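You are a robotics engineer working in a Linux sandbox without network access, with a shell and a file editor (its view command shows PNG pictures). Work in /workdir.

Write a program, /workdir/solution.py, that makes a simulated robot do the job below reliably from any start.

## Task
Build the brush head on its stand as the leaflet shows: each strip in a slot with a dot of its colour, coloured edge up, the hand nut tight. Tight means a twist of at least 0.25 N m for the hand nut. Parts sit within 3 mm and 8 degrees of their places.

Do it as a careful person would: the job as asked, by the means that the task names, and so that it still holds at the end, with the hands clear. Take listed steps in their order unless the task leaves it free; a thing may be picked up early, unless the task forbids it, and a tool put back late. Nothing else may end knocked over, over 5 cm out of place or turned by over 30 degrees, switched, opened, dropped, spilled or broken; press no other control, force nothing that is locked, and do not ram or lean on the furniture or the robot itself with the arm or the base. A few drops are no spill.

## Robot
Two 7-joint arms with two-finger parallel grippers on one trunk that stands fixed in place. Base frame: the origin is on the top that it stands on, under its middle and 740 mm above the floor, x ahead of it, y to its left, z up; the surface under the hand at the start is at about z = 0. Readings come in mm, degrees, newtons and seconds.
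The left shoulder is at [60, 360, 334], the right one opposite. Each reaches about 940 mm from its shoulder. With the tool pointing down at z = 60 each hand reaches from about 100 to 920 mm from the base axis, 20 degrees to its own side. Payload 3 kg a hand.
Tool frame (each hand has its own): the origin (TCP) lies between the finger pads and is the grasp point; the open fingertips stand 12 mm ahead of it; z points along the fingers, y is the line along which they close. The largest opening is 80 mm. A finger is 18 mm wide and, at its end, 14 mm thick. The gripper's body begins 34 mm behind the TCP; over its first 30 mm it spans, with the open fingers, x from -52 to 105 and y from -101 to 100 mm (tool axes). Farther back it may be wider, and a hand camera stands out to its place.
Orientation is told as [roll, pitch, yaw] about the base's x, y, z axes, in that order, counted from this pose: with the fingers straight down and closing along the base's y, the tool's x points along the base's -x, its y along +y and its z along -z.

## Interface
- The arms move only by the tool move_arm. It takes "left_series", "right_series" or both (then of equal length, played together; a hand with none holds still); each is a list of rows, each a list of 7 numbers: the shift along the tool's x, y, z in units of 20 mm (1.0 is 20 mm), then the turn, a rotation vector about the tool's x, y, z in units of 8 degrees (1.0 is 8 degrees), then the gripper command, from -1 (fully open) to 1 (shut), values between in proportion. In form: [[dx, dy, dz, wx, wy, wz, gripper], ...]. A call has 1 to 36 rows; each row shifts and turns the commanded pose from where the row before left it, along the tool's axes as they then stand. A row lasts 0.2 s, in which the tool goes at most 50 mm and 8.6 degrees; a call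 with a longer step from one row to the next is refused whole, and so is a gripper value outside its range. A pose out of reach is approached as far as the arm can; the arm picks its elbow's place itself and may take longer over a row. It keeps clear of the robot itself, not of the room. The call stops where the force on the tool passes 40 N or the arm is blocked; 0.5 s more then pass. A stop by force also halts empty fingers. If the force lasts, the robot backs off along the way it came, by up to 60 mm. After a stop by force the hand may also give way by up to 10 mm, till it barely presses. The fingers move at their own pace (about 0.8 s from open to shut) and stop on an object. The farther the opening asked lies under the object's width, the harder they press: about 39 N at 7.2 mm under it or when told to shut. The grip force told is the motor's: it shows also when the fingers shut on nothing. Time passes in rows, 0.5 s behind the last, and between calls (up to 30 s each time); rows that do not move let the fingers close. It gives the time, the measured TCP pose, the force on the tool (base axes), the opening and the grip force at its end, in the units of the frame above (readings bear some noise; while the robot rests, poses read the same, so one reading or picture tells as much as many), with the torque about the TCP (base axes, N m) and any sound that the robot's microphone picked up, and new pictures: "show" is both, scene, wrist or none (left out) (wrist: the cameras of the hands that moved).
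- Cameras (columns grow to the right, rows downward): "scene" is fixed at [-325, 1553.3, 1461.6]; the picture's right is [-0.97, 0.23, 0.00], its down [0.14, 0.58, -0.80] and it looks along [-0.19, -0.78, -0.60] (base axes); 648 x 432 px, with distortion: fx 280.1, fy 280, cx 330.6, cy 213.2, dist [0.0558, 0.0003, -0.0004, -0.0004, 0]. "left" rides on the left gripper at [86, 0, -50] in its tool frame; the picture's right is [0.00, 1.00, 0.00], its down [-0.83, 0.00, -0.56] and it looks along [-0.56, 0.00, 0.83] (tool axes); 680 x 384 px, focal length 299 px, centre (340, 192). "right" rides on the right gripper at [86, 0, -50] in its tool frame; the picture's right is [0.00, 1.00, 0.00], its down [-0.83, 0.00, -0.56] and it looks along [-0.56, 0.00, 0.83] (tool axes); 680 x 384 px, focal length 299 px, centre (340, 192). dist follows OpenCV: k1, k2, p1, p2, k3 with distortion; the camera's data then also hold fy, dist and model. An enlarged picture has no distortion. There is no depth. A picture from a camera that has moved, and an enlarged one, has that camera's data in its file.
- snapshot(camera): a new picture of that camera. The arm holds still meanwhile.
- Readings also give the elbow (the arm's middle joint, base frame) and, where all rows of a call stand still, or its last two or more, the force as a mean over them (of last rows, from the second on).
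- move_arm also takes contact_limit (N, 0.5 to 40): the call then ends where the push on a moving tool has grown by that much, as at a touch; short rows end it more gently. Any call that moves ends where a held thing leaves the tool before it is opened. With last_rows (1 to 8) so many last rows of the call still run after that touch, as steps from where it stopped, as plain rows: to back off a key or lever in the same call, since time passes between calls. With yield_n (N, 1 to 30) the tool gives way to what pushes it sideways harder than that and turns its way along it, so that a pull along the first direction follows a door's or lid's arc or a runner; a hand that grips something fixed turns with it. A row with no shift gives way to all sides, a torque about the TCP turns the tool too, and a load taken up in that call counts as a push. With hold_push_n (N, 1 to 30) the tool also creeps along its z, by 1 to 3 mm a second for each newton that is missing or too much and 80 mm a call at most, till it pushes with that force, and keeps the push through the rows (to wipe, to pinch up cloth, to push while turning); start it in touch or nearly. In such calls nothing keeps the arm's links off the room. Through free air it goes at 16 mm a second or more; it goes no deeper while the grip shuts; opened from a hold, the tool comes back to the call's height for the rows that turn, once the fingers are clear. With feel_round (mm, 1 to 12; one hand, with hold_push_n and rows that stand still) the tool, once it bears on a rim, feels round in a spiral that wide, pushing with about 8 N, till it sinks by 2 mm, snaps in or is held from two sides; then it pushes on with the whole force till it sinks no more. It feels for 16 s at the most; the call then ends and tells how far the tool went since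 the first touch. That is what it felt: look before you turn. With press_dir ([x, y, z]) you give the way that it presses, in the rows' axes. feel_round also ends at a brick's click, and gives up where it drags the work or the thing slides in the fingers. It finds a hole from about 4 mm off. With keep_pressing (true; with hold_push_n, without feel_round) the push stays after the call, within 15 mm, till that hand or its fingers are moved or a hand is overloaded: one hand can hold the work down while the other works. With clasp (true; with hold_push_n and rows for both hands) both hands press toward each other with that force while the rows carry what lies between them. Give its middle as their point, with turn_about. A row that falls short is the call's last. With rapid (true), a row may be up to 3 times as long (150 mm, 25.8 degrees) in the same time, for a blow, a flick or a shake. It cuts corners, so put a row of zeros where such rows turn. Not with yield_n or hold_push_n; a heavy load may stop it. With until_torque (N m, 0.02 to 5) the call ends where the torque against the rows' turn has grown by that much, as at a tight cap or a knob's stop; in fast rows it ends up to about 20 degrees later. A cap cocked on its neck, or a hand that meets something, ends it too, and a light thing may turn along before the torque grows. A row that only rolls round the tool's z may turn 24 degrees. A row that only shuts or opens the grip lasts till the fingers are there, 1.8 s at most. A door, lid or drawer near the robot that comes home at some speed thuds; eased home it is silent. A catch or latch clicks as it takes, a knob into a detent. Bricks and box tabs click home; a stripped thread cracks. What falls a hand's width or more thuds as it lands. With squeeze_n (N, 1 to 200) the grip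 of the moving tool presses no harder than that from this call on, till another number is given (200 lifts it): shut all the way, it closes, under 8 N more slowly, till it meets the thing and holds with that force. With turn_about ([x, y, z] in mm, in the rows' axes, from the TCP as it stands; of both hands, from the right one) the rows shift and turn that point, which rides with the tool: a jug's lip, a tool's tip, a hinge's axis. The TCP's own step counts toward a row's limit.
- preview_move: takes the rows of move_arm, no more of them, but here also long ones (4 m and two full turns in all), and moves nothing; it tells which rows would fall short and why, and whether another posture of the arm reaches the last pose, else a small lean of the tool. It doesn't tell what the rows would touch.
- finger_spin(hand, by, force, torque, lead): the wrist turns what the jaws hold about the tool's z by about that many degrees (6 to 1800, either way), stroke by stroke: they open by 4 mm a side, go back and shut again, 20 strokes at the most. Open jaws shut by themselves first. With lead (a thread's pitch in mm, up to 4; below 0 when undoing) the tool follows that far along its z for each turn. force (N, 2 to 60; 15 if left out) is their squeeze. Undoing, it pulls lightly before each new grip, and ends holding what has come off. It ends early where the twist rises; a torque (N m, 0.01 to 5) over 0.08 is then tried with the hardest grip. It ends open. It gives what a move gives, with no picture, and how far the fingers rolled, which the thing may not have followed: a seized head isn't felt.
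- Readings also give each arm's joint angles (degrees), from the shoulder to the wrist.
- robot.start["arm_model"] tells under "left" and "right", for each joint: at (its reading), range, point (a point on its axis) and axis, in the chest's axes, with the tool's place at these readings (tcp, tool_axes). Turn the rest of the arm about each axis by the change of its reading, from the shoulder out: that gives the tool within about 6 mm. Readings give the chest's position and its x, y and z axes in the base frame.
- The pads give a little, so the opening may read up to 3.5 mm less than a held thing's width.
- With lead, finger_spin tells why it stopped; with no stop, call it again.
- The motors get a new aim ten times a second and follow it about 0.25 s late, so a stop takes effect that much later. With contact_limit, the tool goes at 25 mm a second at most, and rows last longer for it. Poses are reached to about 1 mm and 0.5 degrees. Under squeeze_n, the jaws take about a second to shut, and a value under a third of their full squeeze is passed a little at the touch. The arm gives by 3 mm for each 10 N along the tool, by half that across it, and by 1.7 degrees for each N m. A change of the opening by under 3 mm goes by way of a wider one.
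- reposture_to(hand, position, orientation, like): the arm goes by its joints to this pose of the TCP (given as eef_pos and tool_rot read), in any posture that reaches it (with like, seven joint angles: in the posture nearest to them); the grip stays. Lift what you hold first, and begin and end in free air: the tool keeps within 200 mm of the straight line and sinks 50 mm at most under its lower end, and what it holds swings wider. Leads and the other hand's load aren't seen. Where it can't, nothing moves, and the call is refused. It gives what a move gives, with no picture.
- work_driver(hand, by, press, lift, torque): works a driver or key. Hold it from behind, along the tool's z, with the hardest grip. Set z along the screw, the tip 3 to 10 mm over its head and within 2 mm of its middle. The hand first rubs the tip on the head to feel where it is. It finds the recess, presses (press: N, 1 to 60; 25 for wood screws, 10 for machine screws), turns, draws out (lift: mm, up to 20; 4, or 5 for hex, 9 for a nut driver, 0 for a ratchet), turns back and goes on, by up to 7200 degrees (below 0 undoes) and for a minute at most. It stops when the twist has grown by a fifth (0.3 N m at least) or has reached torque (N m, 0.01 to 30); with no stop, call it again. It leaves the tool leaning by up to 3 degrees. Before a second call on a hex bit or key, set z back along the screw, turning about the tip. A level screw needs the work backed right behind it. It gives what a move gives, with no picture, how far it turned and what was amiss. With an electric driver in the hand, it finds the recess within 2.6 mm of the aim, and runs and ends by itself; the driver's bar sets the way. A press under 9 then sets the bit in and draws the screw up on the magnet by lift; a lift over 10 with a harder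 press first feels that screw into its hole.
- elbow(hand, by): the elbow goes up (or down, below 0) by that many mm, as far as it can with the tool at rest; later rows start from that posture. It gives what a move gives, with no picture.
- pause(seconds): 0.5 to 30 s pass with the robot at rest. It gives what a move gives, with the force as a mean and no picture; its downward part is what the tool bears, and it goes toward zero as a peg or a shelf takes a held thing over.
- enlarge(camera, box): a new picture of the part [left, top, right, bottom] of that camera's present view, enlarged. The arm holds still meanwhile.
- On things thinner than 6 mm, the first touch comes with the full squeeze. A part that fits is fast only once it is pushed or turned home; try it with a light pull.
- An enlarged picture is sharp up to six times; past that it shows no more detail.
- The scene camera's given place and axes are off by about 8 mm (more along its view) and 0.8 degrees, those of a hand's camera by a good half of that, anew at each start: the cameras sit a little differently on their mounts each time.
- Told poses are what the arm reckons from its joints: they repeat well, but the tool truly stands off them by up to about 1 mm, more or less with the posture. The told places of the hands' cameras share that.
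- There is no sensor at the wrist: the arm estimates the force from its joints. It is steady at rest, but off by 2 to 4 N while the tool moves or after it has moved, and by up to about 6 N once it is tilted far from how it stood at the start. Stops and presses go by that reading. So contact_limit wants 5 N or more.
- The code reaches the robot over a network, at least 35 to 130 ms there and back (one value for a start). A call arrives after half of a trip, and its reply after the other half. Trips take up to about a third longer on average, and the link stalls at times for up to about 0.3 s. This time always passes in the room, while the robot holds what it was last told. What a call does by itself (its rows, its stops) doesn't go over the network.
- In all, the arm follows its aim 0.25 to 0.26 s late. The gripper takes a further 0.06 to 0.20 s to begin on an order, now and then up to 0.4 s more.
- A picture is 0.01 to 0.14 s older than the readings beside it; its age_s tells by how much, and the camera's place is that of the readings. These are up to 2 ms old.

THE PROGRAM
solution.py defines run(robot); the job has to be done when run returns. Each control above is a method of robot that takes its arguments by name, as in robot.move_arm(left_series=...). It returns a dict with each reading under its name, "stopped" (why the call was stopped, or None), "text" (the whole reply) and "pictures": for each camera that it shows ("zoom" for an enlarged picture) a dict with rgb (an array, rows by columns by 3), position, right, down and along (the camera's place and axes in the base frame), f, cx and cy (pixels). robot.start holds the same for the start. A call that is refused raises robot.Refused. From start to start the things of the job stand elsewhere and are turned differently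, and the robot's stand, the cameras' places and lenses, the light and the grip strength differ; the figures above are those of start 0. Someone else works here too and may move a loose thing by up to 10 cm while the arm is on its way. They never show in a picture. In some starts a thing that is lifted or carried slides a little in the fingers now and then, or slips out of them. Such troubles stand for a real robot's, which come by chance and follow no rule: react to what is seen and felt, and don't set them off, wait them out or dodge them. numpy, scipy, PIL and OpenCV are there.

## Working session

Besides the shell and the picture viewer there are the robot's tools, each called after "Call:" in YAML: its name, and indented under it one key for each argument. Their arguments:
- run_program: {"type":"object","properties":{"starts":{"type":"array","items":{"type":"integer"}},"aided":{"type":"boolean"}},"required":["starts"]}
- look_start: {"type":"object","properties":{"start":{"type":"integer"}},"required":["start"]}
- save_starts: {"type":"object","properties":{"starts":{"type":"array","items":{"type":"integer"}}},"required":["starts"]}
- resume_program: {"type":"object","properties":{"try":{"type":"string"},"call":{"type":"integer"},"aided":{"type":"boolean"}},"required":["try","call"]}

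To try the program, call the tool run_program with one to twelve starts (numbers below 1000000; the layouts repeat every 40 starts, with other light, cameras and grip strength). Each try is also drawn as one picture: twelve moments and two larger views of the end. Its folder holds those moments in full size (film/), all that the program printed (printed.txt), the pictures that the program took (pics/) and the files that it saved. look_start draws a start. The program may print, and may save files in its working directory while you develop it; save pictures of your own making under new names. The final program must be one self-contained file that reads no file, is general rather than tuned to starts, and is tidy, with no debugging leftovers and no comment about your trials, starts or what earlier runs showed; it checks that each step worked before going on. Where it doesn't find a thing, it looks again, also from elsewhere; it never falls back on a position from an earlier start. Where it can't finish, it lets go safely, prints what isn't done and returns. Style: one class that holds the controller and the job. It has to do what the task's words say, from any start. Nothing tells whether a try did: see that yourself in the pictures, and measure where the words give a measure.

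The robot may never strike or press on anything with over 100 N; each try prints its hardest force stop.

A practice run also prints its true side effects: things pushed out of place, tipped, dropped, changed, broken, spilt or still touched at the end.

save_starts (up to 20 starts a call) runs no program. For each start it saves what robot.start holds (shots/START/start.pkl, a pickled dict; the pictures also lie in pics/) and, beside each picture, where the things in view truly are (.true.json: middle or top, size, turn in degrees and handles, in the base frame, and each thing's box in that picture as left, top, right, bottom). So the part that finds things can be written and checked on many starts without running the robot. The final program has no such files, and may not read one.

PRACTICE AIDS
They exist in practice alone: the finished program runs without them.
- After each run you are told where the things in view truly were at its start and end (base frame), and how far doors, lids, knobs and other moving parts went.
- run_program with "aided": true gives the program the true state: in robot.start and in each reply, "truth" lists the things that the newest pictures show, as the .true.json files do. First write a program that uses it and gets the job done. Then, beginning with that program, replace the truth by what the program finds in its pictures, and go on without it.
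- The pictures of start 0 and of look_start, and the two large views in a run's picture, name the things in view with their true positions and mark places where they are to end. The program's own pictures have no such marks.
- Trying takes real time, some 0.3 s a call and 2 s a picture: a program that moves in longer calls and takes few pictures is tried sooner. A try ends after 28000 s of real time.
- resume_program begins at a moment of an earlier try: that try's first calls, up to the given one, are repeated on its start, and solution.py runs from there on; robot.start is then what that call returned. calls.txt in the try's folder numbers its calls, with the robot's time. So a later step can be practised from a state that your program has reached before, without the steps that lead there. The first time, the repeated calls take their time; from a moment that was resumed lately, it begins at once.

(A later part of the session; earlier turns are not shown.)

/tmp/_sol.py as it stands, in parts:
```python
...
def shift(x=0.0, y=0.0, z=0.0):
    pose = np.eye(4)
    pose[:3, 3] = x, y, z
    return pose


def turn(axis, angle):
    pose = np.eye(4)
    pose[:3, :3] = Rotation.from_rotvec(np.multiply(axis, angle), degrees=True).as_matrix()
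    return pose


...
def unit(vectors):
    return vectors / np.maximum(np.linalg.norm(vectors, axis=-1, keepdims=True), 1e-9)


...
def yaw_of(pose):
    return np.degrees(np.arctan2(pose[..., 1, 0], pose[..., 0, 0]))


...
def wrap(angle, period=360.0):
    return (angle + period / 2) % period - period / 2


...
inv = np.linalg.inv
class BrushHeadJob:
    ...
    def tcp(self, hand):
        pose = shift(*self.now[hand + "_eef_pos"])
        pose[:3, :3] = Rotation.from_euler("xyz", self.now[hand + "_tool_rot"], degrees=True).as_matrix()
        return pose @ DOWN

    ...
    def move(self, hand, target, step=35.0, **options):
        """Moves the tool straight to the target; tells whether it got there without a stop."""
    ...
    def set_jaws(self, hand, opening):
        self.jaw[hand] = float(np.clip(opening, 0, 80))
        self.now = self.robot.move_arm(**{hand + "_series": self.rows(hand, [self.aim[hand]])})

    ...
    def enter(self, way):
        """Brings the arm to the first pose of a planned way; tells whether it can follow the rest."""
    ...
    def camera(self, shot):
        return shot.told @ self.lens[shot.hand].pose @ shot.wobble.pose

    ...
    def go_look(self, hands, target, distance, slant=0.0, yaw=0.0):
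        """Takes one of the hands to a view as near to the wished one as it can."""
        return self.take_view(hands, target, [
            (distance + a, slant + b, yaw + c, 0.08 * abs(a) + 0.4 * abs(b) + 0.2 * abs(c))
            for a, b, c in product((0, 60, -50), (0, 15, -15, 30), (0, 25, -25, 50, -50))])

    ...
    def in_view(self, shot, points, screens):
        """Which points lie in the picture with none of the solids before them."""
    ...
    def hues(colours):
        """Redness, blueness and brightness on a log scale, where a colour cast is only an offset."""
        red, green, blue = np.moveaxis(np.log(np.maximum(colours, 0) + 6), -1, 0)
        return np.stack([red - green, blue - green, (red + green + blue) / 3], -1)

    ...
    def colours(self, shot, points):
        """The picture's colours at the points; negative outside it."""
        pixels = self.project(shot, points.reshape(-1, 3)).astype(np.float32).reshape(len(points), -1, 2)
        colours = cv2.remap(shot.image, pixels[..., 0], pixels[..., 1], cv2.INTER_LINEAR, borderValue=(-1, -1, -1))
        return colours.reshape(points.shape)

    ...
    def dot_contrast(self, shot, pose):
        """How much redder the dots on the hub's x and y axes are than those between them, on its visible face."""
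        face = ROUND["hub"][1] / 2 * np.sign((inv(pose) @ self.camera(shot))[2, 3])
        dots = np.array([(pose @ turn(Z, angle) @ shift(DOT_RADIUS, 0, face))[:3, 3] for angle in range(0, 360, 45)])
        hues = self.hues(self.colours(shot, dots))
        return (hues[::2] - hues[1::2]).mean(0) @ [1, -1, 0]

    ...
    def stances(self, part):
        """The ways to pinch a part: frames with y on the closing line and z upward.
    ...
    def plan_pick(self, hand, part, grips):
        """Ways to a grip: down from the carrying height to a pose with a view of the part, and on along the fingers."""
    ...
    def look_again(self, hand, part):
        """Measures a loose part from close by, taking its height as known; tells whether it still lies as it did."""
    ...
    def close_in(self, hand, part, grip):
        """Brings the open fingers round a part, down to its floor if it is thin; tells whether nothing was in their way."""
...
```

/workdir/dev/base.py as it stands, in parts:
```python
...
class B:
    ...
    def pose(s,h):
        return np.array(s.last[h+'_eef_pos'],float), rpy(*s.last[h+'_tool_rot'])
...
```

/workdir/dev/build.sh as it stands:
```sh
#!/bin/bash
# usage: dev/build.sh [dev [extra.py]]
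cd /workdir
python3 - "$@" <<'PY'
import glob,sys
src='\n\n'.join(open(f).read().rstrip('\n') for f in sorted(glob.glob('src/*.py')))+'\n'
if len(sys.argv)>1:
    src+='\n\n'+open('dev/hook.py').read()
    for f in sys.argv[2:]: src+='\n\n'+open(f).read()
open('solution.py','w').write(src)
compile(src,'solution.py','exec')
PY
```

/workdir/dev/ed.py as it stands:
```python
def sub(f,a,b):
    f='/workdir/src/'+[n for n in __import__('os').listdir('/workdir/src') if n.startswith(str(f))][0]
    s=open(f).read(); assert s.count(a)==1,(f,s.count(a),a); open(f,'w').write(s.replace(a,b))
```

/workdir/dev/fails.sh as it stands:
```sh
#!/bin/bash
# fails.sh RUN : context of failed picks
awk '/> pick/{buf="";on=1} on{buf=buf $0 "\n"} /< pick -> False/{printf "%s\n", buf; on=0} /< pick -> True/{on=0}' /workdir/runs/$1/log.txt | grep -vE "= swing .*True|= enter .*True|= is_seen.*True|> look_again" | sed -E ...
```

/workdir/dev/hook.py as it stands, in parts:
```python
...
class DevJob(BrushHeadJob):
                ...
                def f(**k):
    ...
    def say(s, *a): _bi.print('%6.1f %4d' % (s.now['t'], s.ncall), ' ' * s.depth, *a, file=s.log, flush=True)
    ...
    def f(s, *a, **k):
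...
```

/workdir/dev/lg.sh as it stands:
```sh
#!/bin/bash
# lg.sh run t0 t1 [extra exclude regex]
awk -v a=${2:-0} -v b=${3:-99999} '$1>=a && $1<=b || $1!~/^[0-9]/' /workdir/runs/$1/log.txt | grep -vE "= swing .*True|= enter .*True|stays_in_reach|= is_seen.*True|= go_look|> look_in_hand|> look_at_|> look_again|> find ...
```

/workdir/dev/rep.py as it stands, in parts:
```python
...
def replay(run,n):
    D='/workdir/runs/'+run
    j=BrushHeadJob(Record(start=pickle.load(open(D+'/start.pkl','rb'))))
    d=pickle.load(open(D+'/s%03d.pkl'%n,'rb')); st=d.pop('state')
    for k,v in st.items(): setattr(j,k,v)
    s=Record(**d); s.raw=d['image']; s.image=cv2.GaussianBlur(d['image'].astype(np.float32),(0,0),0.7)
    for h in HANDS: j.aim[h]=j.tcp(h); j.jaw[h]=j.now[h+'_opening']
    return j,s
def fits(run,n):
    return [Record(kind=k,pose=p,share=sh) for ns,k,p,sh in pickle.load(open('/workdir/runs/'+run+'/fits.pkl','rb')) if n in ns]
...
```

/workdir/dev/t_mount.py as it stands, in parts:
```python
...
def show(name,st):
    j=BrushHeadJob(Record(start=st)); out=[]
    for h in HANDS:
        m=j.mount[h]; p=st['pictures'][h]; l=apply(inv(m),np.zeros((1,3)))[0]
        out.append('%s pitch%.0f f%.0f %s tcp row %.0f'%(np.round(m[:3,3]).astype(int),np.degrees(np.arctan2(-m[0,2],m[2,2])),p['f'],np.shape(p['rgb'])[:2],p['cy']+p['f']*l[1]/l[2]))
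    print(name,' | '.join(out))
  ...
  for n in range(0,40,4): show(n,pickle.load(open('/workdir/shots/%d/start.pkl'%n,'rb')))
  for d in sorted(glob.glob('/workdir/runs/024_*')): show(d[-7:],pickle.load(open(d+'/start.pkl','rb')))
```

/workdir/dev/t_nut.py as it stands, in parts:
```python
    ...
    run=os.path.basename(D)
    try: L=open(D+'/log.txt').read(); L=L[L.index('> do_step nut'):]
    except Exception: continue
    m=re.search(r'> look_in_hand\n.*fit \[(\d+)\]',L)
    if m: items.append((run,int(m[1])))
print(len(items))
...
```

```bash
cd /workdir/dev && FIT='|zzz' ./lg.sh 024_start24 925 1365 'in_reach|> lower_onto|= plan_mount' | cut -c1-200 | tail -75; grep finger_spin ../runs/024_start24/calls.txt
```

```text
 985.7 615 < spin -> 0.00
 991.5 618 = move left [349.6 56.1 230.1] 25 -> False ([337.2, 51.0, 229.4], [0.1, 0.2, -1.8])
 992.3 619 > check_seat left nut [316 44.6 151.2] False
 992.3 620 fit [115] <nut [314.3 45 150.3] t1 y163 s0.96/95> d [1.7 0.2 -0.9 0.2 -0.8 2.7] err [-0.7 0 -0.7] t0
 992.3 620 < find_on_stand -> <nut [314.3 45 150.3] t1 y163 s0.96/95>
 992.3 620 < check_seat -> False
 992.3 620 < leave_on_stand -> False
 992.3 620 < mount_held -> False
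 992.3 620 = plan_fetch <nut [314.3 45 150.3] t1 y163 s0.96/95> -> (<way right c7 [314.4 45 158.3] lean1 yaw118>,<way right c7 [314.4 45 158.3] lean1 yaw163>)
 992.3 620 > pick <nut [314.3 45 150.3] t1 y163 s0.96/95> <way right c7 [314.4 45 158.3] lean1 yaw118>
1003.4 627 fit [116] <nut [314.1 45.7 150.8] t1 y162 s0.94/95> d [0.4 -0.6 0.6 -1 0.7 -0.5] err [-0.9 0.7 -0.2] t0
1003.4 627 fit [116] <nut [314.1 45.7 150.8] t1 y162 s0.94/95> d [-0.2 0 -0 -1 0.6 -0.5] err [-0.9 0.7 -0.2] t0
1003.4 627 fit [116] <nut [314.3 45.4 151.2] t0 y162 s0.92/95> d [-0.1 0.1 0 -0.1 -0 0.2] err [-0.7 0.4 0.2] t0
1003.4 627 fit [116] <nut [314.3 45.4 151.2] t0 y162 s0.93/95> d [-0.1 0.1 0 -0 -0 0.2] err [-0.7 0.4 0.2] t0
1003.4 627 < look_again -> True
1003.4 627 > close_in right <nut [314.3 45.4 151.2] t0 y162 s0.96/95> [314.3 45.4 159.2]
1007.1 629 = move right [314.3 45.4 159.2] 4 -> True ([313.7, 45.8, 159.2], [0.1, -0.1, 1.1])
1007.1 629 < close_in -> True
1007.1 629 > lift right <nut [314.3 45.4 151.2] t0 y162 s0.96/95>
1007.1 629 > spin right -1 1.00
1141.0 632 ! finger_spin it has come off its thread and is still held [] [314.3, 44.5, 173.8] [1.3, -0.1, -0.9] 37.8
1202.9 632 < spin -> 0.00
1206.4 635 = move right [314.3 44.5 209.8] 5 -> True ([314.8, 44.5, 209.9], [-0.6, -0.5, -2.1])
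1207.3 637 < lift -> True
1207.3 637 < pick -> True
1207.3 637 > mount_held nut
1207.3 638 fit [117] <nut [314.6 44.7 207 ] t1 y-65 s0.75/89> d [0.2 -0.4 0.3 0.2 0.4 2.9] err [-0.4 -0.3 0 ] t1
1207.3 638 fit [117] <nut [312.3 38.9 203.2] t0 y-68 s0.00/0> d [0 0 0 -0 0 -0.] err [-2.7 -6.1 -3.8] t1
1207.3 638 fit [117] <nut [316 41.8 212.6] t20 y-52 s0.34/78> d [0.1 -1.8 -0.2 -0 -2.8 2.9] err [1 -3.2 5.6] t1
1207.3 638 fit [117] <nut [314.7 44.9 207.1] t1 y-64 s0.72/91> d [-5.2 4.9 5.3 5.7 5.7 3.8] err [-0.3 -0.1 0.1] t1
1207.3 638 fit [117] <nut [314.8 45.7 207.6] t0 y-53 s0.51/86> d [-2.4 1.9 6 25.4 19.5 14.1] err [-0.2 0.7 0.6] t1
1207.3 638 fit [117] <nut [328.4 40.9 208 ] t32 y-61 s0.32/41> d [1.6 3.6 1.3 -2.5 -5.4 16.1] err [13.4 -4.1 1 ] t1
1207.3 638 < look_in_hand -> True [-0.3 -0.2 -7.7 0 0.5 47.9]
1214.8 644 fit [118, 119] <stand [314.1 45.1 11.3] t0 y-1 s0.92/95> d [-1.8 0.7 -0.7 -0.1 0.1 -0.6] err [-0.9 0.1 -0.7] t0
1214.8 644 < look_at_stand -> True
1214.8 645 fit [120] <nut [341.4 68.3 220.8] t0 y91 s0.76/93> d [-0.1 0.2 -0.4 0.3 -0 1 ] err [-0.6 0.3 -0.2] t0
1214.8 645 fit [120] <nut [345.9 72.3 217.2] t0 y90 s0.00/0> d [0 0 0 0 -0 0.] err [3.9 4.3 -3.8] t0
1214.8 645 fit [120] <nut [341.4 68.3 220.8] t0 y91 s0.74/93> d [-1 1.2 0.8 -5.5 -4.8 1 ] err [-0.6 0.3 -0.2] t0
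1214.8 645 fit [120] <nut [340.2 67.5 218.1] t16 y92 s0.41/67> d [0.4 0 -0.7 0.4 -1 0.4] err [-1.8 -0.5 -2.9] t0
1214.8 645 fit [120] <nut [341.4 68.5 216.2] t33 y95 s0.41/53> d [-0.4 0.5 0.6 1.2 -0.7 3.6] err [-0.6 0.5 -4.8] t0
1214.8 645 fit [120] <nut [333.6 74.1 220.1] t37 y100 s0.39/38> d [3.7 3.3 3.6 -11.1 -5 16.3] err [-8.4 6.1 -0.9] t0
1214.8 645 < look_in_hand -> True [-0.5 -0.1 -8.1 0.4 0.7 48.9]
1219.7 650 ! move_arm stopped in row 6 (right hand): the force on the tool changed by as much as was asked; the commanded pose now lies on the row's line, as far along as the tool got [] [31
1221.5 650 = move right [314.6 45.6 163.4] 1.80 -> False ([314.6, 45.3, 168.9], [-1.4, -1.8, 2.2])
1221.5 650 < lower_onto -> True
1221.5 650 > leave_on_stand <nut [314.3 45.4 151.2] t0 y162 s0.96/95> <way right c0 [316 44.9 162.9] lean0 yaw42> [314.4 45.3 151.3]
1221.5 650 > spin right 1 0.50
1354.7 653 ! finger_spin the twist at the wrist rose to the torque asked for [] [314.6, 44.7, 157.9] [-1.1, -0.6, -0.9] 58.0
613 857.0 s finger_spin
614 923.1 s finger_spin
615 985.7 s finger_spin
630 1075.6 s finger_spin
631 1141.0 s finger_spin
632 1202.9 s finger_spin
651 1288.5 s finger_spin
652 1354.7 s finger_spin
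653 1404.4 s finger_spin
```

```bash
cd /workdir/dev && ./fails.sh 024_start33 | head -30; ./fails.sh 024_start24 | head -30
```

```text
 211.9 132 > pick <flange [283.7 430.9 4 ] t0 y-4 s0.99/151> <way right c19 [283.7 430.9 15.2] lean12 yaw-124>
 219.8 135 REFUSED reposture_to it found no way there; nothing moved
 222.6 137 REFUSED reposture_to it found no way there; nothing moved
 222.6 137 = swing right [66.7 50.6 14 63 -17.4 56.7 -153.4] [275.1 417.9 215 ] -> False
 222.6 137 = enter <way right c19 [283.7 430.9 15.2] lean12 yaw-124> -> False
 222.6 137 < pick -> False

 222.6 137 > pick <flange [283.7 430.9 4 ] t0 y-4 s0.99/151> <way right c27 [283.7 430.9 15.2] lean12 yaw56>
 227.1 139 REFUSED reposture_to it found no way there; nothing moved
 229.3 141 REFUSED reposture_to it found no way there; nothing moved
 229.3 141 = swing right [66.7 50.6 14 63.1 -17.4 56.7 26.6] [275.1 417.9 215 ] -> False
 229.3 141 = enter <way right c27 [283.7 430.9 15.2] lean12 yaw56> -> False
 229.3 141 < pick -> False

 229.3 141 > pick <flange [283.7 430.9 4 ] t0 y-4 s0.99/151> <way right c36 [283.7 430.9 15.2] lean12 yaw-109>
 234.4 143 REFUSED reposture_to it found no way there; nothing moved
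 237.1 145 REFUSED reposture_to it found no way there; nothing moved
 237.1 145 = swing right [74.8 42.4 -0.5 76.4 -0.5 49.2 -176.5] [270.1 390.6 215 ] -> False
 237.1 145 = enter <way right c36 [283.7 430.9 15.2] lean12 yaw-109> -> False
 237.1 145 < pick -> False

 237.1 145 > pick <flange [283.7 430.9 4 ] t0 y-4 s0.99/151> <way right c44 [283.7 430.9 15.2] lean12 yaw71>
 241.9 147 REFUSED reposture_to it found no way there; nothing moved
 244.1 149 REFUSED reposture_to it found no way there; nothing moved
 244.1 149 = swing right [74.8 42.4 -0.5 76.4 -0.5 49.2 3.5] [270.1 390.6 215 ] -> False
 244.1 149 = enter <way right c44 [283.7 430.9 15.2] lean12 yaw71> -> False
 244.1 149 < pick -> False

 244.1 149 > pick <flange [283.7 430.9 4 ] t0 y-4 s0.99/151> <way right c71 [283.7 430.9 15.2] lean12 yaw-124>
 248.9 151 REFUSED reposture_to it found no way there; nothing moved
 255.8 160 > pick <flange [87.9 65.4 4 ] t0 y-113 s1.00/150> <way right c5 [87.9 65.4 13.6] lean0 yaw67>
 262.3 165 preview right hand would fall short: row 1, 2 (row 1: the arm would meet the robot's body; short by 63.0 mm and 0.0 degrees; another posture of the arm reaches the last pose)
 262.3 165 = enter <way right c5 [87.9 65.4 13.6] lean0 yaw67> -> False
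 262.3 165 < pick -> False

 262.3 165 > pick <flange [87.9 65.4 4 ] t0 y-113 s1.00/150> <way right c5 [87.9 65.4 13.6] lean0 yaw-113>
 269.1 168 preview right hand would fall short: row 1, 2 (row 1: the arm would meet the robot's body; short by 63.0 mm and 0.0 degrees; another posture of the arm reaches the last pose)
 269.1 168 = enter <way right c5 [87.9 65.4 13.6] lean0 yaw-113> -> False
 269.1 168 < pick -> False

 269.1 168 > pick <flange [87.9 65.4 4 ] t0 y-113 s1.00/150> <way right c5 [87.9 65.4 13.6] lean0 yaw-143>
 272.5 171 preview right hand would fall short: row 1, 2 (row 1: the arm would meet the robot's body; short by 63.0 mm and 0.0 degrees; another posture of the arm reaches the last pose)
 272.5 171 = enter <way right c5 [87.9 65.4 13.6] lean0 yaw-143> -> False
 272.5 171 < pick -> False

 272.5 171 > pick <flange [87.9 65.4 4 ] t0 y-113 s1.00/150> <way right c9 [87.9 65.4 13.6] lean0 yaw-173>
 276.0 174 preview right hand would fall short: row 1, 2 (row 1: the arm would meet the robot's body; short by 63.0 mm and 0.0 degrees; another posture of the arm reaches the last pose)
 276.0 174 = enter <way right c9 [87.9 65.4 13.6] lean0 yaw-173> -> False
 276.0 174 < pick -> False
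```

```bash
cd /workdir/dev && cat > /tmp/e1.py <<'E'
from ed import sub
sub(40,'top - 11.8, top, 3)','top - 10.55, top, 3)')
sub(20,'''        for _ in range(3):
            self.now = self.robot.finger_spin''','''        for _ in range(6):
            self.now = self.robot.finger_spin''')
sub(50,'''        """How much redder the dots on the hub's x and y axes are than those between them, on its visible face."""
''','''        """How much redder the dots on the hub's x and y axes are than those between them, on its visible face.

        It is not a number if too few of the dots' places show.
        """
''')
sub(50,'''        hues = self.hues(self.colours(shot, dots))
        return (hues[::2] - hues[1::2]).mean(0) @ [1, -1, 0]
''','''        redness, shown = self.hues(self.colours(shot, dots)) @ [1, -1, 0], self.in_view(shot, dots, [])
        if min(shown[::2].sum(), shown[1::2].sum()) < 2:
            return np.nan
        return redness[::2][shown[::2]].mean() - redness[1::2][shown[1::2]].mean()
''')
sub(50,'''            flipped = abs(facing) > 0.35 and (abs(self.dot_contrast(shot, part.pose)) > 0.35) != (facing > 0)
''','''            contrast = abs(self.dot_contrast(shot, part.pose))
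            flipped = contrast < 0.35 if facing > 0.35 else facing < -0.35 and contrast > 0.35
''')
sub(50,'''            return abs(self.dot_contrast(shot, pose))
''','''            return np.nan_to_num(abs(self.dot_contrast(shot, pose)))
''')
sub(70,'for _ in range(24):','for _ in range(36):')
E
PYTHONPATH=. python3 /tmp/e1.py
cat > t_dots.py <<'E'
from rep import *
import re,glob,os
for D in sorted(glob.glob('/workdir/runs/024_*')):
    run=os.path.basename(D); L=open(D+'/log.txt').read(); L=L[L.index('> do_step hub'):L.index('> do_step red')]
    ns=[int(n) for n in re.findall(r'> look_in_hand\n.*fit \[(\d+)\]',L)][:2]; na=[int(n) for n in re.findall(r'> look_again.*\n.*fit \[(\d+)\]',L)][:1]
    out=[]
    for n in na+ns:
        j,s=replay(run,n); F=max(fits(run,n),key=lambda f:f.share)
        out.append('%.2f f%.2f'%(j.dot_contrast(s,F.pose),unit((inv(F.pose)@j.camera(s))[:3,3])[2]))
    print(run,out)
E
OMP_NUM_THREADS=1 python3 t_dots.py
cat > x_nut.py <<'E'
_run0 = DevJob.run
def _run(s):
    _run0(s)
    nut = s.built[-1]
    if nut.kind != 'nut': return
    s.built.pop(); s.loose.append(nut)
    s.look_again(s.go_look(s.builders, nut.pose[:3, 3], 150, 0, 0), nut)
    grips = s.grips(nut, s.stances(nut), [0]); ways = [w for h in s.builders for w in s.plan_pick(h, nut, grips)]
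    way = sorted(ways, key=lambda w: w.cost)[0]; hand = way.hand
    s.set_jaws(hand, way.opening); s.enter(way); s.move(hand, way.path[1]); s.look_again(hand, nut)
    grip = nut.pose @ inv(way.in_hand)
    s.close_in(hand, nut, grip)
    def tq(n=8): return np.mean([s.robot.pause(seconds=0.5)[hand + '_ft_torque'][2] for _ in range(n)])
    zero = tq(12); s.set_jaws(hand, 0); out = []
    for k in range(16):
        if k: s.move(hand, s.aim[hand] @ turn(Z, 1.5))
        t = tq() - zero; s.robot.snapshot(camera=hand)
        y = {t['name']: t.get('yaw') for t in s.last_truth}
        out.append((t, yaw_of(s.tcp(hand)), y.get('hand nut'), y.get('dressing stand')))
        s.say('TQ', k, out[-1])
        if abs(t) > 1.0: break
    print(' '.join('%.2f/%.0f/%.0f' % (o[0], wrap(o[2] - out[0][2]), wrap(o[3] - out[0][3])) for o in out))
    s.set_jaws(hand, 60); s.move(hand, shift(z=100) @ s.aim[hand])
DevJob.run = _run
E
./build.sh dev dev/x_nut.py
```

```text
024_start11 ['1.05 f0.85', '0.83 f0.60', '1.19 f0.60']
024_start19 ['1.20 f0.85', '0.81 f0.60', '0.86 f0.60']
024_start24 ['1.72 f0.84', '1.29 f0.59', '0.99 f0.59']
024_start29 ['1.76 f0.85', '1.30 f0.58', '0.86 f0.58']
024_start30 ['1.33 f0.86', '0.78 f0.61', '0.84 f0.61']
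024_start33 ['1.69 f0.85', 'nan f0.58', 'nan f0.58']
024_start36 ['1.45 f0.86', '0.99 f0.63', '0.91 f0.63']
024_start37 ['1.53 f0.85', '1.07 f0.59', '1.25 f0.59']
024_start46 ['1.64 f0.86', '1.22 f0.63', '1.19 f0.63']
024_start51 ['1.76 f0.86', '1.33 f0.61', '1.15 f0.61']
024_start63 ['1.73 f0.87', 'nan f0.56', 'nan f-0.56']
024_start79 ['1.51 f0.84', '0.98 f0.59', '1.36 f0.59']
```

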